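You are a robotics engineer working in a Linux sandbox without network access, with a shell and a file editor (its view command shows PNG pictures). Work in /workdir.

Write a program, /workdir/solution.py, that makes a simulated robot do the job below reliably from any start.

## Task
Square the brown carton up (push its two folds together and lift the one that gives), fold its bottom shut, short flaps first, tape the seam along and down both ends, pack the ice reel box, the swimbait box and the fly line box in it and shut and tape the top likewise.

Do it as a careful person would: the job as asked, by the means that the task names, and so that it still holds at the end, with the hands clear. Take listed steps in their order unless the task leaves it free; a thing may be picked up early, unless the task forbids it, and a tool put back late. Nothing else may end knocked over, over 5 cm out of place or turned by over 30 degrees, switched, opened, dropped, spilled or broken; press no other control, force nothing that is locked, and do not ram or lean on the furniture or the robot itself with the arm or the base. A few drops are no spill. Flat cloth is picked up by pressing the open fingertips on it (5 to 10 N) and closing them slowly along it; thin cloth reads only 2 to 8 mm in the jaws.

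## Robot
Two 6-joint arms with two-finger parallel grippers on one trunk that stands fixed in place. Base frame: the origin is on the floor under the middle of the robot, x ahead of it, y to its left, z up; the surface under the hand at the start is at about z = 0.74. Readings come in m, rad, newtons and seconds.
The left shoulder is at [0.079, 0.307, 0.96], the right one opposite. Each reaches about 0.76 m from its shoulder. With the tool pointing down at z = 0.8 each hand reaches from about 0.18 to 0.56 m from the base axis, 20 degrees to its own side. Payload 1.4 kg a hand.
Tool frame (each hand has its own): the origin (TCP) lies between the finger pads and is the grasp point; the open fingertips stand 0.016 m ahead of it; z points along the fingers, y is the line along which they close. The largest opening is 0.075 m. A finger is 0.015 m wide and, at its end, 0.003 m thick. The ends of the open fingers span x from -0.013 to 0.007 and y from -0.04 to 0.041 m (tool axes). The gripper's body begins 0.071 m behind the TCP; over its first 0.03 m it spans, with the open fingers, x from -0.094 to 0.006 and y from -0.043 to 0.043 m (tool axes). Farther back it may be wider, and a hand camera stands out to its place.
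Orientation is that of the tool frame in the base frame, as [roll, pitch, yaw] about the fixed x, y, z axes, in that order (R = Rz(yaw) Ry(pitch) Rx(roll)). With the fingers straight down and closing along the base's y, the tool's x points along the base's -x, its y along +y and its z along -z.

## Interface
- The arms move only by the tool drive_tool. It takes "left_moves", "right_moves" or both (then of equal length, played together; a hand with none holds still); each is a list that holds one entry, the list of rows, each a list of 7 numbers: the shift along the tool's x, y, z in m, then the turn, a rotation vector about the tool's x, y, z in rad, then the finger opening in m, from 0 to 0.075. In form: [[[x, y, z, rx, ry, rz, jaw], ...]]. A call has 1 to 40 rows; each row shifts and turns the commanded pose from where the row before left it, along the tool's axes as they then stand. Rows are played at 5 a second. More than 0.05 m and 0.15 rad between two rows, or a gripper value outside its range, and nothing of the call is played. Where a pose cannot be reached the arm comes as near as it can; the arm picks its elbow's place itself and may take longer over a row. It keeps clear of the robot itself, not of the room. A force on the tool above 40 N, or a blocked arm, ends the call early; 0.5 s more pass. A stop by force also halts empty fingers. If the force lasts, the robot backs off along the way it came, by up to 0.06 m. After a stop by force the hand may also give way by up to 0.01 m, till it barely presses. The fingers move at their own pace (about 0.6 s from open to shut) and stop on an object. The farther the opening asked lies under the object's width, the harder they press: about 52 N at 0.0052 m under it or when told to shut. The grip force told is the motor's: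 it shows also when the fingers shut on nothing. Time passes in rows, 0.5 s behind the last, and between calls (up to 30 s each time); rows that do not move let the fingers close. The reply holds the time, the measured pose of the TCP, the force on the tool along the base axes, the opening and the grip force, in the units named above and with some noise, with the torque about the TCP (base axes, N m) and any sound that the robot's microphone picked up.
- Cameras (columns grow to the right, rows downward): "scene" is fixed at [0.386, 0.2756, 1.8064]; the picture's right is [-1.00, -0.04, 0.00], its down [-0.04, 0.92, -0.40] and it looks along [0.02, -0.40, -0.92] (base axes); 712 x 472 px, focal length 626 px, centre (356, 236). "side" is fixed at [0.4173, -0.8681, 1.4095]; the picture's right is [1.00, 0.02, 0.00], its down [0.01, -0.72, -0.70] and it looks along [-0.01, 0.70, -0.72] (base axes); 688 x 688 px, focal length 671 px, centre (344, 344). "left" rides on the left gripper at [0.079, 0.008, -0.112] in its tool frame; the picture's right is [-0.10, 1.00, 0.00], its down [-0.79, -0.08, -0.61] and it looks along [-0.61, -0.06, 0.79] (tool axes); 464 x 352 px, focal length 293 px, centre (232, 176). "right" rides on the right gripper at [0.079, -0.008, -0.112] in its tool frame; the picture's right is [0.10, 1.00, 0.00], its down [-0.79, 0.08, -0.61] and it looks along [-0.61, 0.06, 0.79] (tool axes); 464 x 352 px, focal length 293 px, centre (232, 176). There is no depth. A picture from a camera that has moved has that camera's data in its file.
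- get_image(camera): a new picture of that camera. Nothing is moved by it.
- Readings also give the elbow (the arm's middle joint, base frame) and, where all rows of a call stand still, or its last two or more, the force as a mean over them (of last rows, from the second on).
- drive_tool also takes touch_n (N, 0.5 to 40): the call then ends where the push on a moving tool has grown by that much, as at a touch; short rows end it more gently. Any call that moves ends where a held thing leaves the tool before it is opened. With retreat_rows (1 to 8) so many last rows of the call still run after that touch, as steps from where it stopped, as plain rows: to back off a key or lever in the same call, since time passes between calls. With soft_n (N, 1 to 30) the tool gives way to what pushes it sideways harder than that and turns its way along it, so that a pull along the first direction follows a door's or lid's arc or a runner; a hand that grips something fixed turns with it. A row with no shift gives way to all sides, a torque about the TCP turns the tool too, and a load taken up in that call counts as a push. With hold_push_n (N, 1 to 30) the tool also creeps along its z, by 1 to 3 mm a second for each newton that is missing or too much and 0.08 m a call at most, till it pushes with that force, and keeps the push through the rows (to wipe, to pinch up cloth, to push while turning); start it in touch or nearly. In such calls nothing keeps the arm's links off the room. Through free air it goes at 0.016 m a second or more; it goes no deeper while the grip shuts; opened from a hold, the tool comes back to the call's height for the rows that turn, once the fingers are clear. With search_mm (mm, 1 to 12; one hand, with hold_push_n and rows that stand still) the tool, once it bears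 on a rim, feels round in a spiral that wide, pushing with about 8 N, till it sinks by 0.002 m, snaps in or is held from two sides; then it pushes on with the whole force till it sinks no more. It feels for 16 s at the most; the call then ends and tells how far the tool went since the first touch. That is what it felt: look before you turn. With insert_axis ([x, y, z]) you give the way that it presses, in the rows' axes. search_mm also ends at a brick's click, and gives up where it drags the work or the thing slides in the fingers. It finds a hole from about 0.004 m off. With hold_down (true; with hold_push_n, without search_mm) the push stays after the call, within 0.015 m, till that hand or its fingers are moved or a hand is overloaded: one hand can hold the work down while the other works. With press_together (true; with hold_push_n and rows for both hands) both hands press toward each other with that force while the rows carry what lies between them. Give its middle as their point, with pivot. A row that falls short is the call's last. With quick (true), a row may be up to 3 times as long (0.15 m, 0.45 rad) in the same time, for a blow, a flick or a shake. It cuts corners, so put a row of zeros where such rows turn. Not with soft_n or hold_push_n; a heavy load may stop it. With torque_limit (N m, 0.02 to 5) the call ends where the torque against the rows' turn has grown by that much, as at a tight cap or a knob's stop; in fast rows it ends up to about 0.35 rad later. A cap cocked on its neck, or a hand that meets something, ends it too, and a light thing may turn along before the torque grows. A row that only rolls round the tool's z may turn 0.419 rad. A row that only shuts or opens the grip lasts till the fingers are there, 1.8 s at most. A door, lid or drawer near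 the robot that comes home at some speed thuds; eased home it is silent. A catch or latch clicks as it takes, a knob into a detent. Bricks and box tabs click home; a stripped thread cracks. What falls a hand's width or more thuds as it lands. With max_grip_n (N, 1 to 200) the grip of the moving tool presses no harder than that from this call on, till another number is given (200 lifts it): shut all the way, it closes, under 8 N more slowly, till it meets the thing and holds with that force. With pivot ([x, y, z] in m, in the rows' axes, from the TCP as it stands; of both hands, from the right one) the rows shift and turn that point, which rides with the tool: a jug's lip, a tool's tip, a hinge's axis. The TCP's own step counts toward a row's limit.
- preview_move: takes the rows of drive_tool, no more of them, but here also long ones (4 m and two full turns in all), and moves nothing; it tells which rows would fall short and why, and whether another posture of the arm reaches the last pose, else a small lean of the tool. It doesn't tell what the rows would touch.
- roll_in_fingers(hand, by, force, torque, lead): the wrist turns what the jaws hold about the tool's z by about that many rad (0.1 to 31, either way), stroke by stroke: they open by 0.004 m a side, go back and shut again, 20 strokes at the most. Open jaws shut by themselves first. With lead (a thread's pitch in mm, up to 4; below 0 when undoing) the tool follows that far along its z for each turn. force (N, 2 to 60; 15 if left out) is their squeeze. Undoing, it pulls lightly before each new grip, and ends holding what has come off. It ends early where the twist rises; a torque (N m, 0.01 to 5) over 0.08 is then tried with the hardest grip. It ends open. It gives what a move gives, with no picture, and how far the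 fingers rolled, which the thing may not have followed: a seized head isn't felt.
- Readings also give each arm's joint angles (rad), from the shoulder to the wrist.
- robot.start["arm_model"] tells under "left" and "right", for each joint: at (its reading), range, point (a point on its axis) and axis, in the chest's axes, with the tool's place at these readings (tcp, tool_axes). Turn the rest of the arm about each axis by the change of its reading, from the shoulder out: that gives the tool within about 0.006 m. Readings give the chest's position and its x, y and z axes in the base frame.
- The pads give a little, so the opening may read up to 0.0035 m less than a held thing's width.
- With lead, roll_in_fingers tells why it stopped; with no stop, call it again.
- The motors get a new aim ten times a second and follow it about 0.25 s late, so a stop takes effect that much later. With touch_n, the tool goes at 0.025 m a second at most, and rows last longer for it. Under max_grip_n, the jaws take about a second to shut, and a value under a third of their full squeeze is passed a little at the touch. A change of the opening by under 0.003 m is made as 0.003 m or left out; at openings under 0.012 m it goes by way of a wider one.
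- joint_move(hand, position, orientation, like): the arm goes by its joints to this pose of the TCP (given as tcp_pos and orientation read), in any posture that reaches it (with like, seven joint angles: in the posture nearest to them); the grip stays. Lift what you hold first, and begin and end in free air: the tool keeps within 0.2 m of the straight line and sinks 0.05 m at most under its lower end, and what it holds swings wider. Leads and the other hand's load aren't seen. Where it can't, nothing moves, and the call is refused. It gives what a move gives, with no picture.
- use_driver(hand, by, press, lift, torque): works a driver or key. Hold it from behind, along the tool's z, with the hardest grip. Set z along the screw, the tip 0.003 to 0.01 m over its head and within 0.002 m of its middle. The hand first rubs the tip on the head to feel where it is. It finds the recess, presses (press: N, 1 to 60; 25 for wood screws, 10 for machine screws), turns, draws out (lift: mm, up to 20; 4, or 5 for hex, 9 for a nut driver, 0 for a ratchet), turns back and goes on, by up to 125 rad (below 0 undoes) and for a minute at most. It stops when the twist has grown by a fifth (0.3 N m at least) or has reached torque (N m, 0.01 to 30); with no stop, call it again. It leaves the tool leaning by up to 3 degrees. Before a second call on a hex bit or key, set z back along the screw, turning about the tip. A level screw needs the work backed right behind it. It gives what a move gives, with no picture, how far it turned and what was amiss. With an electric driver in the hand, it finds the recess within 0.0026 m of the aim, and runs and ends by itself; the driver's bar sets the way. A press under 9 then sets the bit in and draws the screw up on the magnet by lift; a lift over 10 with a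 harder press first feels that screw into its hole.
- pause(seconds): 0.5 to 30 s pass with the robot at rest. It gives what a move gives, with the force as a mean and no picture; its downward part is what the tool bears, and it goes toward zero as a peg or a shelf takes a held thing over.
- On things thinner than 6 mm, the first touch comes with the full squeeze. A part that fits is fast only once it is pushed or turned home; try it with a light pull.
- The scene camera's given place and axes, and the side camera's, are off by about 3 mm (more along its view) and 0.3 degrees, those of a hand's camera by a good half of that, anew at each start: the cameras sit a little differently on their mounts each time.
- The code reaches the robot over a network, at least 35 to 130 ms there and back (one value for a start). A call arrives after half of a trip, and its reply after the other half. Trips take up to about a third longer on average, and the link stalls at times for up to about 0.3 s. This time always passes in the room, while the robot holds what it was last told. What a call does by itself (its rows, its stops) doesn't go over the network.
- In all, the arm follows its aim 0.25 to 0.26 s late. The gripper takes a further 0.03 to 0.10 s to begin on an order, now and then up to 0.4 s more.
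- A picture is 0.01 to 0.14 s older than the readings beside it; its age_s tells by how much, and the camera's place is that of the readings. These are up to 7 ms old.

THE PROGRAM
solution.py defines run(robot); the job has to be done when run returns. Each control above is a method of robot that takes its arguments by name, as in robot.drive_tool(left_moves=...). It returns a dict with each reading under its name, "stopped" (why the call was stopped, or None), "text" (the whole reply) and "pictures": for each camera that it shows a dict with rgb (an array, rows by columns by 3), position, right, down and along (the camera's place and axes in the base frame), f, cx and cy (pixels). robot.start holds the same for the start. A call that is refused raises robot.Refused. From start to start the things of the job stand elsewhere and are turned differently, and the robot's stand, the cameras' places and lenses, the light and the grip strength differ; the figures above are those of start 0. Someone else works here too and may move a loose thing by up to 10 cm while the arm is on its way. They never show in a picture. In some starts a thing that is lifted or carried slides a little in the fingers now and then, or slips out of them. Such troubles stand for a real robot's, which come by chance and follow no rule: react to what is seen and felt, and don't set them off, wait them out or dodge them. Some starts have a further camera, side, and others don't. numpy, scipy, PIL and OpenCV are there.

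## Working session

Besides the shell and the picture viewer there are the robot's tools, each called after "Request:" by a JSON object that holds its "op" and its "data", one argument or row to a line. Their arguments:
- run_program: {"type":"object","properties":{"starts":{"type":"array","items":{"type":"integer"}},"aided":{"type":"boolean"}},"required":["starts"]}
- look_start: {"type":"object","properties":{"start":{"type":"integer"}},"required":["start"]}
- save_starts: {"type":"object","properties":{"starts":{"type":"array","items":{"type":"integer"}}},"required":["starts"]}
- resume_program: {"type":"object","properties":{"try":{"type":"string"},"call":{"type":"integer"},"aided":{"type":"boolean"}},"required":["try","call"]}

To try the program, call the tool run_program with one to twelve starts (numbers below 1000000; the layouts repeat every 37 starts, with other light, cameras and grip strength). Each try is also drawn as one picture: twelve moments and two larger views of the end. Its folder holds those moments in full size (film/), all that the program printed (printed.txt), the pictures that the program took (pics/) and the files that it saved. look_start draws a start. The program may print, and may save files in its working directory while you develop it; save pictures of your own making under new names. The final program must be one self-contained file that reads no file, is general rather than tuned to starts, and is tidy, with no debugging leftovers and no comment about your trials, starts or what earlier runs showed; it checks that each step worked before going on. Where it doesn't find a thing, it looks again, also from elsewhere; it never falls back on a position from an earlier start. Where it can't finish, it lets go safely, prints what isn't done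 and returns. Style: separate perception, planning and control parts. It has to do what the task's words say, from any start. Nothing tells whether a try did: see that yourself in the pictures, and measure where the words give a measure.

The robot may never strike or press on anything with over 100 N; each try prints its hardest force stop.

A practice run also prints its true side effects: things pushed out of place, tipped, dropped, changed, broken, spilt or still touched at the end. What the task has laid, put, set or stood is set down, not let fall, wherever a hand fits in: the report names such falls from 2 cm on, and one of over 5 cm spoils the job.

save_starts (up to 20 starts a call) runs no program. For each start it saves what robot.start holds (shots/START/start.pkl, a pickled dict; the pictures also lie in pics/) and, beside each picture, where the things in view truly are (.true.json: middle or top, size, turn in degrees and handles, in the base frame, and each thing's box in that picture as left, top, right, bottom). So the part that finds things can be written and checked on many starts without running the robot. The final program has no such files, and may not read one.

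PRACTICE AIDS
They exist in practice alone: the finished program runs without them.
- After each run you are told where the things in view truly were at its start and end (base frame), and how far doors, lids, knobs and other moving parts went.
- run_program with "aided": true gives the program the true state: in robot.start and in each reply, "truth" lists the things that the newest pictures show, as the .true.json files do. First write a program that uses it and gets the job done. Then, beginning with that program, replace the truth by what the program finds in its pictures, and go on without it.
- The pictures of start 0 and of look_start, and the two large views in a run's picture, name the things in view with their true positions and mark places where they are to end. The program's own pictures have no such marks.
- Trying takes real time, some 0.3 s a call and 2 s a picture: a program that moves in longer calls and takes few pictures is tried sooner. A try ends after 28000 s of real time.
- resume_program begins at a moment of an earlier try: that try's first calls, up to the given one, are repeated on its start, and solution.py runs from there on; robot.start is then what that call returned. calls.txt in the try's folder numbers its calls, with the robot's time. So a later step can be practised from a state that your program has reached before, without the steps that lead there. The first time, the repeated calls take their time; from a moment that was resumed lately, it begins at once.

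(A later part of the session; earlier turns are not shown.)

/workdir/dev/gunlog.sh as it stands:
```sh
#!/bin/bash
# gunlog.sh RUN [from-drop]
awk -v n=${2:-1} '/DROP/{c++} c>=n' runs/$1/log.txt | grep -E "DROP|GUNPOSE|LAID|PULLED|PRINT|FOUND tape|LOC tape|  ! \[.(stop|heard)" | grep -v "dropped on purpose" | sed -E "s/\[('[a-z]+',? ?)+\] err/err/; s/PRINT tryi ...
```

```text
truly, at the end (base frame, m): brown carton middle [0.476, -0.131, 0.866], turned 136.0 degrees; ice reel box middle [0.391, 0.223, 0.76], turned -50.0 degrees; brown carton inside top [0.422, -0.186, 0.911], turned 136.0 degrees; swimbait box middle [0.47, 0.296, 0.755], turned -57.0 degrees; fly line box middle [0.315, 0.346, 0.757], turned -95.0 degrees; brown carton right bottom flap middle [0.368, -0.135, 0.913], turned to 90.5 degrees (shut 90.0, open 0.0); brown carton right wall middle [0.34, -0.108, 0.866], turned to 88.7 degrees (shut 90.0, open 0.0); brown carton front bottom flap middle [0.449, -0.159, 0.917], turned to 90.3 degrees (shut 90.0, open 0.0); brown carton left bottom flap middle [0.475, -0.236, 0.913], turned to 90.6 degrees (shut 90.0, open 0.0); brown carton left wall middle [0.502, -0.263, 0.866], turned to 88.7 degrees (shut 90.0, open 0.0); brown carton back bottom flap middle [0.393, -0.212, 0.917], turned to 90.3 degrees (shut 90.0, open 0.0); brown carton right top flap middle [0.341, -0.108, 0.782], turned to 0.0 degrees (shut 90.0, open 0.0); brown carton front top flap middle [0.475, -0.132, 0.778], turned to 1.5 degrees (shut 90.0, open 0.0); brown carton back wall middle [0.367, -0.24, 0.866], turned to 91.3 degrees (shut 90.0, open 0.0); brown carton left top flap middle [0.501, -0.262, 0.782], turned to 1.2 degrees (shut 90.0, open 0.0); brown carton back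 top flap middle [0.367, -0.239, 0.778], turned to 0.5 degrees (shut 90.0, open 0.0)
truly, parts that move: brown carton left bottom flap turns from 90 (shut) to 0 (open) degrees: 0 at the start, -5.4 to 147.4 on the way, 90.6 at the end; brown carton front bottom flap turns from 90 (shut) to 0 (open) degrees: 0 at the start, -1.5 to 90.4 on the way, 90.3 at the end; brown carton left wall turns from 90 (shut) to 0 (open) degrees: 2 at the start, 2 to 135 on the way, 88.7 at the end; brown carton left top flap turns from 90 (shut) to 0 (open) degrees: 0 at the start, 0 to 1.2 on the way, 1.2 at the end; brown carton back bottom flap turns from 90 (shut) to 0 (open) degrees: 0 at the start, 0 to 90.4 on the way, 90.3 at the end; brown carton front top flap turns from 90 (shut) to 0 (open) degrees: 0 at the start, 0 to 3.7 on the way, 1.5 at the end; brown carton back wall turns from 90 (shut) to 0 (open) degrees: 178 at the start, 45 to 178 on the way, 91.3 at the end; brown carton right bottom flap turns from 90 (shut) to 0 (open) degrees: -0 at the start, -0.1 to 148.1 on the way, 90.5 at the end
trying again: dropped on purpose
trying again: dropped on purpose
trying again: dropped on purpose
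trying again: dropped on purpose
end call 729 t=1223 real=1445 w89 b 91 90 90 90 t 1 0 2 0 @0.476,-0.131,0.866 y136 t90

start 318: the program ran to its end; ended at 1360 s after 840 calls; force stops 2, the hardest at 42 N; side effects: none; picture: runs/109_start318/film.png
truly, at the start (base frame, m): brown carton middle [0.387, -0.055, 0.742], turned -68.0 degrees; ice reel box middle [0.411, 0.157, 0.76], turned -82.0 degrees; brown carton inside top [0.345, -0.072, 0.818], turned -68.0 degrees; swimbait box middle [0.596, 0.135, 0.755], turned -114.0 degrees; fly line box middle [0.534, 0.308, 0.757], turned -68.0 degrees; brown carton left bottom flap middle [0.295, -0.054, 0.748], turned to 0.0 degrees (shut 90.0, open 0.0); brown carton front bottom flap middle [0.304, -0.088, 0.742], turned to 0.0 degrees (shut 90.0, open 0.0); brown carton left wall middle [0.374, -0.023, 0.748], turned to 2.0 degrees (shut 90.0, open 0.0); brown carton back bottom flap middle [0.36, -0.227, 0.751], turned to 0.0 degrees (shut 90.0, open 0.0); brown carton back wall middle [0.442, -0.195, 0.751], turned to 178.0 degrees (shut 90.0, open 0.0); brown carton right bottom flap middle [0.376, -0.259, 0.744], turned to -0.0 degrees (shut 90.0, open 0.0); brown carton left top flap middle [0.453, 0.009, 0.748], turned to 0.0 degrees (shut 90.0, open 0.0); brown carton front top flap middle [0.47, -0.023, 0.742], turned to 0.0 degrees (shut 90.0, open 0.0); brown carton right wall middle [0.455, -0.228, 0.744], turned to 2.0 degrees (shut 90.0, open 0.0); brown carton back top flap middle [0.525, -0.162, 0.751], turned to 0.0 degrees (shut 90.0, open 0.0); brown carton right top flap middle [0.534, -0.196, 0.744], turned to -0.0 degrees (shut 90.0, open 0.0)
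truly, at the end (base frame, m): brown carton middle [0.478, -0.136, 0.866], turned 136.0 degrees; ice reel box middle [0.415, 0.224, 0.76], turned 36.0 degrees; brown carton inside top [0.426, -0.192, 0.911], turned 136.0 degrees; swimbait box middle [0.364, 0.351, 0.755], turned -112.0 degrees; fly line box middle [0.534, 0.308, 0.757], turned -68.0 degrees; brown carton right bottom flap middle [0.369, -0.14, 0.913], turned to 90.1 degrees (shut 90.0, open 0.0); brown carton right wall middle [0.342, -0.112, 0.866], turned to 87.4 degrees (shut 90.0, open 0.0); brown carton left bottom flap middle [0.478, -0.239, 0.913], turned to 90.1 degrees (shut 90.0, open 0.0); brown carton front bottom flap middle [0.452, -0.164, 0.917], turned to 90.3 degrees (shut 90.0, open 0.0); brown carton left wall middle [0.504, -0.267, 0.866], turned to 87.4 degrees (shut 90.0, open 0.0); brown carton back bottom flap middle [0.394, -0.215, 0.917], turned to 90.3 degrees (shut 90.0, open 0.0); brown carton right top flap middle [0.342, -0.112, 0.782], turned to 0.1 degrees (shut 90.0, open 0.0); brown carton front top flap middle [0.478, -0.137, 0.778], turned to 1.3 degrees (shut 90.0, open 0.0); brown carton back wall middle [0.368, -0.243, 0.866], turned to 92.6 degrees (shut 90.0, open 0.0); brown carton left top flap middle [0.504, -0.266, 0.782], turned to 0.2 degrees (shut 90.0, open 0.0); brown carton back top flap middle [0.368, -0.243, 0.778], turned to -0.0 degrees (shut 90.0, open 0.0)
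truly, parts that move: brown carton left bottom flap turns from 90 (shut) to 0 (open) degrees: 0 at the start, -5.3 to 148.5 on the way, 90.1 at the end; brown carton front bottom flap turns from 90 (shut) to 0 (open) degrees: 0 at the start, 0 to 90.3 on the way, 90.3 at the end; brown carton left wall turns from 90 (shut) to 0 (open) degrees: 2 at the start, 2 to 135 on the way, 87.4 at the end; brown carton back bottom flap turns from 90 (shut) to 0 (open) degrees: 0 at the start, 0 to 90.3 on the way, 90.3 at the end; brown carton back wall turns from 90 (shut) to 0 (open) degrees: 178 at the start, 45 to 178 on the way, 92.6 at the end; brown carton right bottom flap turns from 90 (shut) to 0 (open) degrees: -0 at the start, -0.3 to 147.3 on the way, 90.1 at the end; brown carton left top flap turns from 90 (shut) to 0 (open) degrees: 0 at the start, 0 to 0.3 on the way, 0.2 at the end; brown carton front top flap turns from 90 (shut) to 0 (open) degrees: 0 at the start, 0 to 6.6 on the way, 1.3 at the end
trying again: stopped in row 18 (left hand): the force on the tool passed its limit at 41 N (the readings are from after the stop); the commanded pose is now the measured one
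trying again: stopped in row 17 (left hand): the force on the tool passed its limit at 42 N (the readings are from after the stop); the commanded pose is now the measured one
trying again: dropped on purpose
trying again: dropped on purpose
trying again: the tape gun is not where it was
trying again: stopped in row 5 (right hand): the arm was blocked; the commanded pose is now the measured one
trying again: dropped on purpose
trying again: stopped in row 3 (right hand): the arm was blocked; the commanded pose is now the measured one
trying again: dropped on purpose
end call 840 t=1360 real=1551 w87 b 90 90 90 90 t 0 0 1 -0 @0.478,-0.136,0.866 y136 t90

start 319: the program ran to its end; ended at 1071 s after 676 calls; force stops 0; side effects: none; picture: runs/109_start319/film.png
truly, at the start (base frame, m): ice reel box middle [0.359, 0.189, 0.76], turned 97.0 degrees; brown carton inside top [0.395, -0.095, 0.818], turned -90.0 degrees; swimbait box middle [0.571, 0.227, 0.755], turned -9.0 degrees; fly line box middle [0.593, 0.119, 0.757], turned 122.0 degrees; brown carton front bottom flap middle [0.351, -0.095, 0.742], turned to 0.0 degrees (shut 90.0, open 0.0); brown carton left bottom flap middle [0.355, -0.06, 0.748], turned to 0.0 degrees (shut 90.0, open 0.0); brown carton back bottom flap middle [0.351, -0.245, 0.751], turned to 0.0 degrees (shut 90.0, open 0.0); brown carton left wall middle [0.44, -0.06, 0.748], turned to 2.0 degrees (shut 90.0, open 0.0); brown carton right bottom flap middle [0.355, -0.28, 0.744], turned to -0.0 degrees (shut 90.0, open 0.0); brown carton back wall middle [0.44, -0.245, 0.751], turned to 178.0 degrees (shut 90.0, open 0.0); brown carton right wall middle [0.44, -0.28, 0.744], turned to 2.0 degrees (shut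 90.0, open 0.0); brown carton left top flap middle [0.525, -0.06, 0.748], turned to 0.0 degrees (shut 90.0, open 0.0); brown carton front top flap middle [0.529, -0.095, 0.742], turned to 0.0 degrees (shut 90.0, open 0.0); brown carton back top flap middle [0.529, -0.245, 0.751], turned to 0.0 degrees (shut 90.0, open 0.0); brown carton right top flap middle [0.525, -0.28, 0.744], turned to -0.0 degrees (shut 90.0, open 0.0)
truly, at the end (base frame, m): brown carton middle [0.477, -0.138, 0.866], turned 134.0 degrees; ice reel box middle [0.392, 0.249, 0.76], turned 96.0 degrees; brown carton inside top [0.422, -0.192, 0.911], turned 134.0 degrees; swimbait box middle [0.571, 0.227, 0.755], turned -9.0 degrees; fly line box middle [0.444, 0.373, 0.757], turned -178.0 degrees; brown carton right bottom flap middle [0.368, -0.138, 0.913], turned to 90.2 degrees (shut 90.0, open 0.0); brown carton right wall middle [0.342, -0.11, 0.866], turned to 88.2 degrees (shut 90.0, open 0.0); brown carton left bottom flap middle [0.472, -0.242, 0.913], turned to 90.4 degrees (shut 90.0, open 0.0); brown carton front bottom flap middle [0.449, -0.165, 0.917], turned to 90.3 degrees (shut 90.0, open 0.0); brown carton left wall middle [0.498, -0.271, 0.866], turned to 88.2 degrees (shut 90.0, open 0.0); brown carton back bottom flap middle [0.391, -0.215, 0.917], turned to 90.3 degrees (shut 90.0, open 0.0); brown carton right top flap middle [0.343, -0.11, 0.782], turned to 0.1 degrees (shut 90.0, open 0.0); brown carton front top flap middle [0.476, -0.139, 0.778], turned to 1.5 degrees (shut 90.0, open 0.0); brown carton back wall middle [0.363, -0.242, 0.866], turned to 91.8 degrees (shut 90.0, open 0.0); brown carton left top flap middle [0.497, -0.27, 0.782], turned to 1.2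 degrees (shut 90.0, open 0.0); brown carton back top flap middle [0.363, -0.242, 0.778], turned to -0.1 degrees (shut 90.0, open 0.0)
truly, parts that move: brown carton front bottom flap turns from 90 (shut) to 0 (open) degrees: 0 at the start, -0.1 to 90.3 on the way, 90.3 at the end; brown carton left bottom flap turns from 90 (shut) to 0 (open) degrees: 0 at the start, -5.2 to 150.2 on the way, 90.4 at the end; brown carton back bottom flap turns from 90 (shut) to 0 (open) degrees: 0 at the start, 0 to 90.4 on the way, 90.3 at the end; brown carton left wall turns from 90 (shut) to 0 (open) degrees: 2 at the start, 2 to 135 on the way, 88.2 at the end; brown carton right bottom flap turns from 90 (shut) to 0 (open) degrees: -0 at the start, -1.1 to 146.3 on the way, 90.2 at the end; brown carton back wall turns from 90 (shut) to 0 (open) degrees: 178 at the start, 45 to 178 on the way, 91.8 at the end; brown carton right wall turns from 90 (shut) to 0 (open) degrees: 2 at the start, 2 to 135 on the way, 88.2 at the end; brown carton left top flap turns from 90 (shut) to 0 (open) degrees: 0 at the start, 0 to 1.2 on the way, 1.2 at the end
trying again: dropped on purpose
trying again: dropped on purpose
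trying again: dropped on purpose
trying again: dropped on purpose
end call 676 t=1071 real=1287 w88 b 90 90 90 90 t 1 0 2 -0 @0.477,-0.138,0.866 y134 t90

start 320: the program ran to its end; ended at 1059 s after 649 calls; force stops 0; side effects: none; picture: runs/109_start320/film.png
truly, at the start (base frame, m): brown carton middle [0.405, -0.07, 0.742], turned -98.0 degrees; ice reel box middle [0.431, 0.128, 0.76], turned 173.0 degrees; brown carton inside top [0.361, -0.063, 0.818], turned -98.0 degrees; swimbait box middle [0.524, 0.296, 0.755], turned 167.0 degrees; fly line box middle [0.589, 0.112, 0.757], turned -52.0 degrees; brown carton back bottom flap middle [0.295, -0.205, 0.751], turned to 0.0 degrees (shut 90.0, open 0.0); brown carton front bottom flap middle [0.317, -0.057, 0.742], turned to 0.0 degrees (shut 90.0, open 0.0); brown carton back wall middle [0.383, -0.218, 0.751], turned to 178.0 degrees (shut 90.0, open 0.0); brown carton left bottom flap middle [0.326, -0.023, 0.748], turned to 0.0 degrees (shut 90.0, open 0.0); brown carton left wall middle [0.41, -0.035, 0.748], turned to 2.0 degrees (shut 90.0, open 0.0); brown carton back top flap middle [0.471, -0.231, 0.751], turned to 0.0 degrees (shut 90.0, open 0.0); brown carton front top flap middle [0.493, -0.083, 0.742], turned to 0.0 degrees (shut 90.0, open 0.0); brown carton left top flap middle [0.494, -0.047, 0.748], turned to 0.0 degrees (shut 90.0, open 0.0); red tape gun middle [0.464, -0.446, 0.769], turned 10.0 degrees
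truly, at the end (base frame, m): brown carton middle [0.482, -0.133, 0.866], turned 136.0 degrees; ice reel box middle [0.417, 0.222, 0.76], turned 143.0 degrees; brown carton inside top [0.429, -0.189, 0.911], turned 136.0 degrees; swimbait box middle [0.524, 0.296, 0.755], turned 167.0 degrees; fly line box middle [0.417, 0.398, 0.757], turned 38.0 degrees; brown carton right wall middle [0.346, -0.109, 0.866], turned to 87.6 degrees (shut 90.0, open 0.0); brown carton right top flap middle [0.347, -0.109, 0.782], turned to 0.1 degrees (shut 90.0, open 0.0); brown carton right bottom flap middle [0.373, -0.136, 0.913], turned to 90.1 degrees (shut 90.0, open 0.0); brown carton left bottom flap middle [0.481, -0.237, 0.913], turned to 90.2 degrees (shut 90.0, open 0.0); brown carton left wall middle [0.507, -0.264, 0.866], turned to 87.6 degrees (shut 90.0, open 0.0); brown carton front bottom flap middle [0.456, -0.161, 0.917], turned to 90.3 degrees (shut 90.0, open 0.0); brown carton front top flap middle [0.482, -0.134, 0.778], turned to 1.0 degrees (shut 90.0, open 0.0); brown carton back bottom flap middle [0.398, -0.212, 0.917], turned to 90.3 degrees (shut 90.0, open 0.0); brown carton back wall middle [0.371, -0.24, 0.866], turned to 92.4 degrees (shut 90.0, open 0.0); brown carton left top flap middle [0.507, -0.264, 0.782], turned to 1.5 degrees (shut 90.0, open 0.0); red tape gun middle [0.445, -0.476, 0.769], turned 33.0 degrees
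truly, parts that move: brown carton back bottom flap turns from 90 (shut) to 0 (open) degrees: 0 at the start, -0.7 to 90.3 on the way, 90.3 at the end; brown carton front bottom flap turns from 90 (shut) to 0 (open) degrees: 0 at the start, 0 to 90.3 on the way, 90.3 at the end; brown carton back wall turns from 90 (shut) to 0 (open) degrees: 178 at the start, 45 to 178 on the way, 92.4 at the end; brown carton left bottom flap turns from 90 (shut) to 0 (open) degrees: 0 at the start, -5.3 to 147.3 on the way, 90.2 at the end; brown carton left wall turns from 90 (shut) to 0 (open) degrees: 2 at the start, 2 to 135 on the way, 87.6 at the end; brown carton back top flap turns from 90 (shut) to 0 (open) degrees: 0 at the start, 0 to 2.8 on the way, 0.7 at the end; brown carton front top flap turns from 90 (shut) to 0 (open) degrees: 0 at the start, 0 to 3.7 on the way, 1 at the end; brown carton left top flap turns from 90 (shut) to 0 (open) degrees: 0 at the start, 0 to 1.5 on the way, 1.5 at the end
trying again: dropped on purpose
trying again: dropped on purpose
trying again: dropped on purpose
trying again: dropped on purpose
trying again: stopped in row 6 (right hand): the arm was blocked; the commanded pose is now the measured one
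end call 649 t=1058 real=1292 w88 b 90 90 90 90 t 2 0 1 1? @0.482,-0.133,0.866 y136 t90

start 321: the program ran to its end; ended at 992 s after 637 calls; force stops 0; side effects: none; picture: runs/109_start321/film.png
truly, at the start (base frame, m): brown carton middle [0.331, -0.094, 0.742], turned -71.0 degrees; ice reel box middle [0.379, 0.107, 0.76], turned -167.0 degrees; brown carton inside top [0.288, -0.109, 0.818], turned -71.0 degrees; swimbait box middle [0.554, 0.142, 0.755], turned 85.0 degrees; fly line box middle [0.411, 0.234, 0.757], turned -142.0 degrees; brown carton back wall middle [0.379, -0.236, 0.751], turned to 178.0 degrees (shut 90.0, open 0.0); brown carton back top flap middle [0.463, -0.207, 0.751], turned to 0.0 degrees (shut 90.0, open 0.0); brown carton back bottom flap middle [0.295, -0.265, 0.751], turned to 0.0 degrees (shut 90.0, open 0.0); brown carton right wall middle [0.391, -0.269, 0.744], turned to 2.0 degrees (shut 90.0, open 0.0); brown carton left wall middle [0.319, -0.061, 0.748], turned to 2.0 degrees (shut 90.0, open 0.0); brown carton front top flap middle [0.415, -0.065, 0.742], turned to 0.0 degrees (shut 90.0, open 0.0); brown carton front bottom flap middle [0.247, -0.123, 0.742], turned to 0.0 degrees (shut 90.0, open 0.0); brown carton right top flap middle [0.471, -0.242, 0.744], turned to -0.0 degrees (shut 90.0, open 0.0); brown carton left top flap middle [0.399, -0.033, 0.748], turned to 0.0 degrees (shut 90.0, open 0.0); brown carton right bottom flap middle [0.31, -0.297, 0.744], turned to -0.0 degrees (shut 90.0, open 0.0); brown carton left bottom flap middle [0.239, -0.089, 0.748], turned to 0.0 degrees (shut 90.0, open 0.0)
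truly, at the end (base frame, m): brown carton middle [0.437, -0.084, 0.866], turned 134.0 degrees; ice reel box middle [0.316, 0.3, 0.76], turned 116.0 degrees; brown carton inside top [0.382, -0.138, 0.911], turned 134.0 degrees; swimbait box middle [0.437, 0.349, 0.755], turned -5.0 degrees; fly line box middle [0.411, 0.234, 0.757], turned -142.0 degrees; red tape gun middle [0.483, -0.329, 0.769], turned -112.0 degrees; brown carton left wall middle [0.457, -0.216, 0.866], turned to 87.6 degrees (shut 90.0, open 0.0); brown carton left bottom flap middle [0.432, -0.188, 0.913], turned to 90.8 degrees (shut 90.0, open 0.0); brown carton back wall middle [0.322, -0.187, 0.866], turned to 92.4 degrees (shut 90.0, open 0.0); brown carton back bottom flap middle [0.341, -0.169, 0.945], turned to 43.5 degrees (shut 90.0, open 0.0); brown carton left top flap middle [0.457, -0.216, 0.782], turned to 0.3 degrees (shut 90.0, open 0.0); brown carton back top flap middle [0.323, -0.187, 0.778], turned to 0.5 degrees (shut 90.0, open 0.0); brown carton front bottom flap middle [0.416, -0.104, 0.943], turned to 47.2 degrees (shut 90.0, open 0.0); brown carton right bottom flap middle [0.327, -0.084, 0.914], turned to 89.6 degrees (shut 90.0, open 0.0); brown carton right wall middle [0.301, -0.056, 0.866], turned to 87.6 degrees (shut 90.0, open 0.0); brown carton right top flap middle [0.302, -0.055, 0.782], turned to 0.1 degrees (shut 90.0, open 0.0)
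truly, parts that move: brown carton back wall turns from 90 (shut) to 0 (open) degrees: 178 at the start, 45 to 178 on the way, 92.4 at the end; brown carton back top flap turns from 90 (shut) to 0 (open) degrees: 0 at the start, 0 to 2.8 on the way, 0.5 at the end; brown carton back bottom flap turns from 90 (shut) to 0 (open) degrees: 0 at the start, 0 to 77.6 on the way, 43.5 at the end; brown carton right wall turns from 90 (shut) to 0 (open) degrees: 2 at the start, 2 to 135 on the way, 87.6 at the end; brown carton left wall turns from 90 (shut) to 0 (open) degrees: 2 at the start, 2 to 135 on the way, 87.6 at the end; brown carton front top flap turns from 90 (shut) to 0 (open) degrees: 0 at the start, 0 to 5.9 on the way, 1.3 at the end; brown carton front bottom flap turns from 90 (shut) to 0 (open) degrees: 0 at the start, -0.4 to 84 on the way, 47.2 at the end; brown carton right top flap turns from 90 (shut) to 0 (open) degrees: -0 at the start, -0 to 0.1 on the way, 0.1 at the end
trying again: the ice reel box has slipped out of the fingers
trying again: dropped on purpose
trying again: dropped on purpose
trying again: dropped on purpose
trying again: the arms find no way to tape the seam
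trying again: the arms find no way to tape the seam
trying again: the arms find no way to tape the seam
trying again: the arms find no way to tape the seam
trying again: the arms find no way to tape the seam
trying again: the arms find no way to tape the seam
FAILED 7 taping the bottom Stuck('too many attempts have failed') achieve:2813<seal:3205<run:3484
```

```bash
cd /workdir; for s in 312 316; do echo == $s; bash dev/gunlog.sh 109_start$s $([ $s = 312 ] && echo 3 || echo 1) 150 | head -40; done
```

```text
== 312
[501 793s] DROP 3 19/29  0.0
[518 812s] FOUND (0.744,-0.314,0.769,124) err[-2.4  3.8  0. ] -0.2d tilt0  over 0 pitch 0 [0.746, -0.318, 0.769] 124.0 0 [[0.812, -0.386, 0.769]] 
[523 819s] FOUND (0.741,-0.317,0.769,123) err[-5.4  0.6  0. ] -0.6d tilt0  over 0 pitch 0 [0.746, -0.318, 0.769] 124.0 0 [[0.812, -0.386, 0.769]] 
[527 828s] LOC (0.740,-0.316,0.769,124) err[-6.1  2.4  0. ] +0.4d tilt0 
[533 838s] FOUND (0.741,-0.317,0.769,123) err[-4.9  1.1  0. ] +0.1d tilt0  over 0 pitch 0 [0.746, -0.318, 0.769] 123.0 0 [[0.812, -0.387, 0.769]] 
[533 838s] PULLED right to (0.656,-0.402,0.769,123) 0
[538 844s] LOC (0.740,-0.317,0.769,124) err[-6.3  1.3  0. ] +1.1d tilt0 
[544 854s] FOUND (0.742,-0.316,0.769,122) err[-4.6  2.3  0. ] +0.0d tilt0  over 0 pitch 0 [0.747, -0.318, 0.769] 122.0 0 [[0.811, -0.388, 0.769]] 
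[544 854s] PULLED right to (0.656,-0.402,0.769,123) 0
[549 860s] LOC (0.740,-0.318,0.769,123) err[-6.5  0.1  0. ] +1.1d tilt0 
[555 871s] FOUND (0.744,-0.316,0.769,122) err[-4.6  0.9  0. ] -0.2d tilt0  over 0 pitch 0 [0.749, -0.317, 0.769] 122.0 0 [[0.813, -0.387, 0.769]] 
[555 871s] PULLED right to (0.658,-0.401,0.769,122) 0
[560 876s] LOC (0.742,-0.316,0.769,123) err[-6.6  1.2  0. ] +0.8d tilt0 
[566 886s] FOUND (0.743,-0.317,0.769,122) err[-5.1  0.8  0. ] +0.5d tilt0  over 0 pitch 0 [0.748, -0.318, 0.769] 122.0 0 [[0.813, -0.388, 0.769]] 
[566 886s] PULLED right to (0.660,-0.401,0.769,122) 0
[571 892s] LOC (0.742,-0.318,0.769,124) err[-6.4 -0.3  0. ] +1.6d tilt0 
[577 903s] FOUND (0.745,-0.317,0.769,122) err[-4.2  1.   0. ] -0.2d tilt0  over 0 pitch 0 [0.749, -0.318, 0.769] 122.0 0 [[0.813, -0.388, 0.769]] 
[577 903s] PULLED right to (0.658,-0.402,0.769,122) 0
[582 908s] LOC (0.743,-0.318,0.769,123) err[-6.3  0.   0. ] +1.0d tilt0 
[588 919s] FOUND (0.746,-0.317,0.769,122) err[-4.5  1.1  0. ] -0.5d tilt0  over 0 pitch 0 [0.75, -0.318, 0.769] 122.0 0 [[0.813, -0.389, 0.769]] 
[588 919s] PULLED right to (0.660,-0.402,0.769,122) 0
[593 925s] LOC (0.744,-0.318,0.769,123) err[-6.5 -0.4  0. ] +0.6d tilt0 
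[598 934s] FOUND (0.746,-0.316,0.769,122) err[-3.7  2.5  0. ] -0.3d tilt0  over 0 pitch 0 [0.75, -0.319, 0.769] 122.0 0 [[0.814, -0.389, 0.769]] 
[598 934s] PULLED right to (0.661,-0.402,0.769,122) 0
[603 940s] LOC (0.745,-0.316,0.769,122) err[-4.9  2.6  0. ] +0.5d tilt0 
[609 950s] FOUND (0.744,-0.318,0.769,122) err[-5.9  0.6  0. ] -0.1d tilt0  over 0 pitch 0 [0.75, -0.319, 0.769] 122.0 0 [[0.815, -0.389, 0.769]] 
[609 950s] PULLED right to (0.661,-0.401,0.769,122) 0
[614 956s] LOC (0.745,-0.318,0.769,122) err[-4.9  1.3  0. ] +0.5d tilt0 
[619 965s] FOUND (0.746,-0.317,0.769,121) err[-3.9  2.8  0. ] +0.4d tilt0  over 0 pitch 0 [0.75, -0.32, 0.769] 121.0 0 [[0.814, -0.391, 0.769]] 
[619 965s] PULLED right to (0.659,-0.403,0.769,122) 0
[623 970s] LOC (0.744,-0.319,0.769,122) err[-5.9  1.1  0. ] +1.5d tilt0 
[629 980s] FOUND (0.747,-0.317,0.769,122) err[-4.1  2.5  0. ] -0.5d tilt0  over 0 pitch 0 [0.751, -0.32, 0.769] 122.0 0 [[0.815, -0.39, 0.769]] 
[629 980s] PULLED right to (0.661,-0.402,0.769,121) 0
PRINT FAILED 7 taping the bottom Stuck('too many attempts have failed') achieve:2813<fetch_gun:3190<tape:3210<achieve:2806<seal:3205<run:3484
== 316
[293 506s] DROP 1 29/34  0.0
[316 542s] FOUND (0.717,-0.421,0.769,94) err[0.1 3.4 0. ] -1.5d tilt0  over 0 pitch 0 [0.717, -0.424, 0.769] 95.0 0 [[0.743, -0.516, 0.769]] 
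[320 547s] FOUND (0.713,-0.425,0.769,94) err[-3.6 -1.1  0. ] -1.3d tilt0  over 0 pitch 0 [0.717, -0.424, 0.769] 95.0 0 [[0.743, -0.516, 0.769]] 
[341 577s] LOC (0.712,-0.421,0.769,93) err[-4.8  2.8  0. ] -1.5d tilt0 
[346 588s] FOUND (0.714,-0.423,0.769,95) err[-2.4  1.7  0. ] -1.1d tilt0  over 0 pitch 0 [0.716, -0.425, 0.769] 96.0 0 [[0.743, -0.516, 0.769]] 
[346 588s] PULLED right to (0.597,-0.456,0.769,94) 0
[350 593s] LOC (0.711,-0.424,0.769,94) err[-5.2  0.6  0. ] -2.3d tilt0 
[355 604s] FOUND (0.712,-0.424,0.769,95) err[-2.7  1.3  0. ] -0.8d tilt0  over 0 pitch 0 [0.715, -0.425, 0.769] 96.0 0 [[0.742, -0.516, 0.769]] 
[355 604s] PULLED right to (0.598,-0.454,0.769,95) 0
[359 609s] LOC (0.709,-0.425,0.769,94) err[-5.6  0.3  0. ] -2.1d tilt0 
[364 620s] FOUND (0.711,-0.424,0.769,96) err[-2.6  0.8  0. ] -0.4d tilt0  over 0 pitch 0 [0.714, -0.425, 0.769] 96.0 0 [[0.742, -0.516, 0.769]] 
[364 620s] PULLED right to (0.596,-0.455,0.769,95) 0
[368 626s] LOC (0.709,-0.425,0.769,94) err[-5.3 -0.5  0. ] -1.8d tilt0 
[373 636s] FOUND (0.708,-0.425,0.769,96) err[-2.6  1.3  0. ] -1.3d tilt0  over 0 pitch 0 [0.711, -0.426, 0.769] 97.0 0 [[0.739, -0.517, 0.769]] 
[373 636s] PULLED right to (0.596,-0.455,0.769,96) 0
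[377 642s] LOC (0.706,-0.426,0.769,94) err[-4.7  0.2  0. ] -2.6d tilt0 
[382 652s] FOUND (0.705,-0.425,0.769,96) err[-1.9  2.   0. ] -0.6d tilt0  over 0 pitch 0 [0.707, -0.427, 0.769] 97.0 0 [[0.736, -0.517, 0.769]] 
[382 652s] PULLED right to (0.593,-0.456,0.769,96) 0
[386 658s] LOC (0.702,-0.427,0.769,95) err[-4.6 -0.   0. ] -2.1d tilt0 
[391 668s] FOUND (0.706,-0.425,0.769,96) err[-2.2  1.7  0. ] -0.6d tilt0  over 0 pitch 0 [0.708, -0.427, 0.769] 97.0 0 [[0.737, -0.517, 0.769]] 
[391 668s] PULLED right to (0.589,-0.456,0.769,96) 0
[395 674s] LOC (0.703,-0.427,0.769,95) err[-5.  -0.1  0. ] -2.1d tilt0 
[400 684s] FOUND (0.706,-0.425,0.769,96) err[-2.8  1.8  0. ] -1.0d tilt0  over 0 pitch 0 [0.709, -0.427, 0.769] 97.0 0 [[0.737, -0.518, 0.769]] 
[400 684s] PULLED right to (0.590,-0.456,0.769,96) 0
[404 690s] LOC (0.703,-0.427,0.769,95) err[-5.6 -0.4  0. ] -2.4d tilt0 
[409 700s] FOUND (0.705,-0.426,0.769,96) err[-2.3  0.7  0. ] -0.7d tilt0  over 0 pitch 0 [0.707, -0.427, 0.769] 97.0 0 [[0.736, -0.518, 0.769]] 
[409 700s] PULLED right to (0.590,-0.456,0.769,96) 0
[413 706s] LOC (0.701,-0.428,0.769,95) err[-6.3 -0.9  0. ] -1.8d tilt0 
[418 716s] FOUND (0.705,-0.426,0.769,97) err[-2.4  1.4  0. ] -0.2d tilt0  over 0 pitch 0 [0.707, -0.427, 0.769] 97.0 0 [[0.736, -0.518, 0.769]] 
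[418 716s] PULLED right to (0.589,-0.457,0.769,96) 0
[422 721s] LOC (0.701,-0.428,0.769,96) err[-6.2 -1.2  0. ] -1.3d tilt0 
[427 732s] FOUND (0.704,-0.426,0.769,97) err[-2.6  1.7  0. ] -0.4d tilt0  over 0 pitch 0 [0.707, -0.428, 0.769] 97.0 0 [[0.736, -0.518, 0.769]] 
[427 732s] PULLED right to (0.589,-0.457,0.769,97) 0
PRINT FAILED 7 taping the bottom Stuck('too many attempts have failed') achieve:2813<fetch_gun:3190<tape:3210<achieve:2806<seal:3205<run:3484
```

```bash
cd /workdir && grep -n -B12 -A6 "passed its limit" runs/109_start318/log.txt | grep -v "   fit\|PRINT" | cut -c1-270 | head -60
```

```text
105-[104 180s] take:2890 | l[0.352 0.171 0.794] e[ 2. -0. -4.] 0.2d F[-0.  1. -2.] g56 held[ 3. -1. -1.] w2 b 0 0 0 0 t 0 0 0? 0 @0.412,-0.031,0.742 y-100 t0
106-[105 182s] set_down:2903>travel | l[0.415 0.223 0.826] e[ 2. -0. -2.] 0.4d F[-1.  0. -1.] g56 held[ 2. -1. -2.] 
107-[109 185s] lower:2431 | l[0.413 0.224 0.771] e[ 0.  1. -1.] 0.2d F[-0.  0. -2.] g56 H10:table-2 held[ 1. -1. -2.] w2 b 0 0 0 0 t 0? 0 0 0 @0.412,-0.031,0.742 y-100 t0
108-[110 186s] fingers left 74.9mm 0.1N
109-[111 188s] set_down:2909 | l[0.414 0.223 0.825] e[ 1. -0. -3.] 0.1d F[-0. -0. -1.] g75 w2 b 0 0 0 0 t 0? 0 0 0 @0.412,-0.031,0.742 y-100 t0
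111-[114 188s] LOC ice reel box (0.416,0.224,0.760,-144) ['sc', 'si', 'le'] err[ 0.6 -0.2  0. ] +0.0d tilt0 
112-[115 190s] approach:2865>travel | l[0.437 0.109 0.788] e[2. 2. 0.] 0.4d F[-1. -0.  1.] g0 
113-[116 193s] approach:2865>travel | r[ 0.362 -0.274  0.801] e[-2. -0. -2.] 0.6d F[ 0.  0. -1.] g74 
115-[120 193s] LOC brown carton (0.398,-0.106,0.746,-100) ['sc', 'si', 'le', 'ri'] err[-0.9 -0.8 -0.2] +0.3d lean-88.0 up[0. 0. 0. 0.]  w2 b 0 0 0 0 t 0 0 0? 0 @0.412,-0.031,0.742 y-100 t0
116-[121 196s] square:2977 | l[0.433 0.107 0.749] e[0. 2. 2.] 0.4d F[-2.  3.  5.] g0 f0:table-6 | r[ 0.363 -0.275  0.766] e[-2.  0.  4.] 0.6d F[ 1. -2. 13.] g74 f0:table-3 w2 b 0 0 0 0 t 0 0 0? 0 @0.412,-0.031,0.742 y-100 t0
117:[122 200s]    ! ['stopped in row 18 (left hand): the force on the tool passed its limit at 41 N (the readings are from after the stop); the commanded pose is now the measured one']
119-[123 200s] withdraw:2526 | l[0.429 0.099 0.751] e[ 0. -0. -0.] 0.2d F[0. 3. 4.] g0 f0:lw-0 f1:table-5 | r[ 0.368 -0.244  0.775] e[0. 0. 0.] 0.0d F[ 0. -3.  1.] g75 f0:bw-3 f1:rw-0 w2 b 0 0 0 0 t 0 0 0? 0 @0.414,-0.019,0.742 y-100 t0
120-[124 202s] fingers right 74.9mm 1.6N
121-[125 204s] withdraw:2536 | l[0.433 0.122 0.833] e[-1. -1. -4.] 0.6d F[ 1.  0. -1.] g0 w2 b 0 0 0 0 t 0 0 0? 0 @0.413,-0.012,0.744 y-100 t1
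122-[126 206s] withdraw:2536 | r[ 0.372 -0.234  0.869] e[2. 3. 1.] 3.2d F[-1. -0. -1.] g74 w2 b 0 0 0 0 t 0 0 0? 0 @0.414,-0.012,0.742 y-100 t0
123-[127 210s] clear_hands:2828>travel | l[0.196 0.51  0.953] e[ 1. -0. -7.] 0.9d F[0. 1. 1.] g0 
124-[128 210s] clear_hands:2828>travel | l[0.195 0.511 0.959] e[-0.  0. -1.] 0.3d F[ 1. -0.  0.] g0 
--
140-[141 222s] LOC tape gun (0.416,-0.444,0.769,10) ['sc', 'si', 'le'] err[1.9 1.6 0. ] -0.4d tilt0 
142-[141 222s] LOC ice reel box (0.415,0.225,0.760,-144) ['sc', 'si', 'le'] err[0.4 0.9 0. ] -0.1d tilt0 
144-[141 222s] LOC fly line box (0.534,0.308,0.757,111) ['sc', 'si', 'le'] err[0.2 0.1 0.5] -0.7d tilt0 
146-[141 222s] LOC swimbait box (0.364,0.352,0.755,68) ['sc', 'si', 'le'] err[0.1 1.  0. ] -0.4d tilt0 
147-[142 227s] approach:2865>travel | l[0.432 0.127 0.787] e[-3. -1. -1.] 0.7d F[-2.  0.  1.] g0 
148-[143 228s] approach:2865>travel | r[ 0.371 -0.251  0.803] e[-0.  3. -0.] 1.0d F[-0. -0. -1.] g74 
150-[147 228s] LOC brown carton (0.401,-0.087,0.746,-99) ['sc', 'si', 'le', 'ri'] err[-0.7 -0.6 -0.2] +0.5d lean-88.0 up[0. 0. 0. 0.]  w2 b 0 0 0 0 t 0 0 -0? 0 @0.414,-0.012,0.742 y-100 t0
151-[148 231s] square:2977 | l[0.431 0.125 0.75 ] e[-2. -0.  2.] 0.5d F[0. 2. 6.] g0 f0:table-5 | r[ 0.37  -0.255  0.766] e[0. 3. 4.] 0.5d F[-0. -0. 13.] g74 f1:table-3 w2 b 0 0 0 0 t 0 0 -0? 0 @0.414,-0.012,0.742 y-100 t0
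152:[149 235s]    ! ['stopped in row 17 (left hand): the force on the tool passed its limit at 42 N (the readings are from after the stop); the commanded pose is now the measured one']
154-[150 235s] withdraw:2526 | l[0.43 0.12 0.75] e[0. 0. 0.] 0.2d F[3. 6. 7.] g0 f1:lw+0 f0:table-5 | r[ 0.375 -0.223  0.776] e[0. 0. 0.] 0.4d F[-1. -1.  0.] g74 f0:bw-2 f1:rw+0 w2 b 0 0 0 0 t 0 0 -0? 0 @0.415,0.003,0.742 y-99 t0
155-[151 238s]    ! ['heard: thud']
156-[151 238s] withdraw:2536 | l[0.429 0.118 0.837] e[-1. -2. -4.] 1.1d F[-1.  0.  0.] g0 w2 b -0 0 0 0 t 0 0 -0? 0 @0.414,0.008,0.742 y-98 t0
157-[152 240s] withdraw:2536 | r[ 0.377 -0.219  0.868] e[ 0.  1. -1.] 2.2d F[ 0. -0. -1.] g74 w2 b -0 0 0 0 t 0 0 -0? 0 @0.414,0.008,0.742 y-98 t0
158-[153 243s] clear_hands:2828>travel | l[0.196 0.512 0.949] e[  1.   1. -11.] 1.4d F[1. 2. 0.] g0 
159-[154 244s] clear_hands:2828>travel | l[0.195 0.511 0.96 ] e[-0.  0.  0.] 0.5d F[-1. -0. -0.] g0 
```

```bash
cd /workdir && ls src dev exp && wc -l src/* && cat dev/gunlog.sh && cat exp/drop.py
```

```text
dev:
at.sh
body.py
boxmap.py
boxmap2.py
cal.py
cal1.py
cal2.py
cover.py
crop.py
dry.py
dry_extra.py
dryrun.py
ed.py
ends.py
fake.py
final.sh
find.py
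fitarm.py
fits.py
flapreg.py
flaps.py
gunlog.sh
gunmap.py
gunway.py
handview.py
hold.py
items.py
lab.py
last.sh
lay.pkl
layouts.py
leaf.pkl
leaf.py
lint.py
load.py
log.sh
maps.py
mk.sh
mont.py
nose.py
old44_turned.py
pack.py
plan.py
rect.py
refit.py
roll.py
scenes.py
st1.py
st10.py
st11.py
st12.py
st13.py
st14.py
st15.py
st16.py
st17.py
st18.py
st19.py
st2.py
st20.py
st21.py
st22.py
st23.py
st24.py
st25.py
st26.py
st27.py
st28.py
st29.py
st3.py
st30.py
st4.py
st5.py
st6.py
st7.py
st8.py
st9.py
sum.py
sum2.py
t.py
table.pkl
tail.py
tapeview.py
tip.py
tip2.py
tip3.py
tip4.py
vis.py
wrap.py

exp:
b1.py
c1.py
drop.py
e217.py
f1.py
f2.py
f3.py
f4.py
f5.py
f6.py
f7.py
f8.py
f9.py
flip53.py
g1.py
g2.py
h1.py
m1.py
p1.py
q1.py
q2.py
q3.py
q4.py
q5.py
q6.py
r1.py
sq1.py
sq2.py
sq3.py
sq4.py
sq5.py
sq6.py
sq7.py
sq8.py
stop1.py
t1.py
t2.py
t3.py
t4.py
t5.py
t6.py
t7.py
t8.py
t9.py

src:
10_geometry.py
20_arm.py
22_shapes.py
25_clearance.py
30_vision.py
32_finding.py
40_scene.py
42_plan_looks.py
43_plan_flat.py
44_plan_flaps.py
45_plan_carry.py
46_plan_items.py
47_plan_gun.py
48_plan_tape.py
49_plan_places.py
60_rig.py
62_lookout.py
70_job.py
   125 src/10_geometry.py
    91 src/20_arm.py
   219 src/22_shapes.py
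   119 src/25_clearance.py
   206 src/30_vision.py
   355 src/32_finding.py
   161 src/40_scene.py
    80 src/42_plan_looks.py
   119 src/43_plan_flat.py
   189 src/44_plan_flaps.py
   114 src/45_plan_carry.py
   175 src/46_plan_items.py
   130 src/47_plan_gun.py
   135 src/48_plan_tape.py
   130 src/49_plan_places.py
   190 src/60_rig.py
   231 src/62_lookout.py
   551 src/70_job.py
  3320 total
#!/bin/bash
# gunlog.sh RUN [from-drop]
awk -v n=${2:-1} '/DROP/{c++} c>=n' runs/$1/log.txt | grep -E "DROP|GUNPOSE|LAID|PULLED|PRINT|FOUND tape|LOC tape|  ! \[.(stop|heard)" | grep -v "dropped on purpose" | sed -E "s/\[('[a-z]+',? ?)+\] err/err/; s/PRINT trying again:/!!/; s/tape gun //" | awk '/FOUND/{f=$0;next} /GUNPOSE/{sub(/.*GUNPOSE/,"",$0);print f $0;next} {print}' | cut -c1-${3:-175}
# the gun is let go at a random point of its way to the strip's start, DROPS times
DROPS = 4; Dev.drops = 0; Dev.rnd = None
_follow2 = Rig.follow
def f(s, paths, *a, **k):
    who = caller()
    if not (who.startswith('tape:') and 'travel' in who and s.held.get('right') and 'right' in paths and Dev.drops < DROPS): return _follow2(s, paths, *a, **k)
    Dev.rnd = Dev.rnd or np.random.default_rng(int(abs(s.scene.carton.frame[0, 3]) * 1e7)); Dev.drops += 1
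    path = list(paths['right']); n = int(Dev.rnd.uniform(.25, 1.1) * len(path)); n = min(n, len(path) - 1)
    _follow2(s, {'right': path[:max(n - 3, 1)]}, *a)
    name, grip = s.held['right']; keep_bearing = s.bearing
    rows, sent = [], s.sent['right']
    aims = s.calibration.read('right', s.bearing('right', np.array([path[min(max(n - 3, 1) + i, len(path) - 1)] for i in range(7)])))
    for i, aim in enumerate(aims):
        step, sent = inverse(sent) @ aim, aim
        rows.append([float(v) for v in (*step[:3, 3], *rotvec_of(step), .045 if i >= 2 else 0)])
    s.call(s.robot.drive_tool, right_moves=[rows]); s.sent['right'] = read_pose(s.reading, 'right')
    s.call(s.robot.pause, seconds=1.5)
    s.call(s.robot.drive_tool, right_moves=[[[0.] * 7] * 4])
    dlog('DROP', Dev.drops, f'{n}/{len(path)}', 'held' if s.held else '', s.gap('right'))
    raise Mishap('dropped on purpose')
Rig.follow = f
def gun_note(s, r, *a):
    if GUN in (r.name,) and GUN in Dev.truth:
        t = Dev.truth[GUN]; dlog('GUNPOSE over', quarters_over(r.frame), f'pitch {np.arcsin(r.frame[2, 0]) / DEG:.0f}', t['centre'], t['yaw'], t['tilt'], t.get('handles'), '' if GUN in Dev.fresh else 'stale')
patch(Lookout, 'search', gun_note)
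patch(Job, 'push', lambda s, r, n, st, g: dlog('PULLED', n, st.hand, 'to', xyy(g), quarters_over(g)))
patch(Job, 'lay_gun', lambda s, r, g: dlog('LAID', xyy(g), quarters_over(g), round(g[2, 2], 2)))
```

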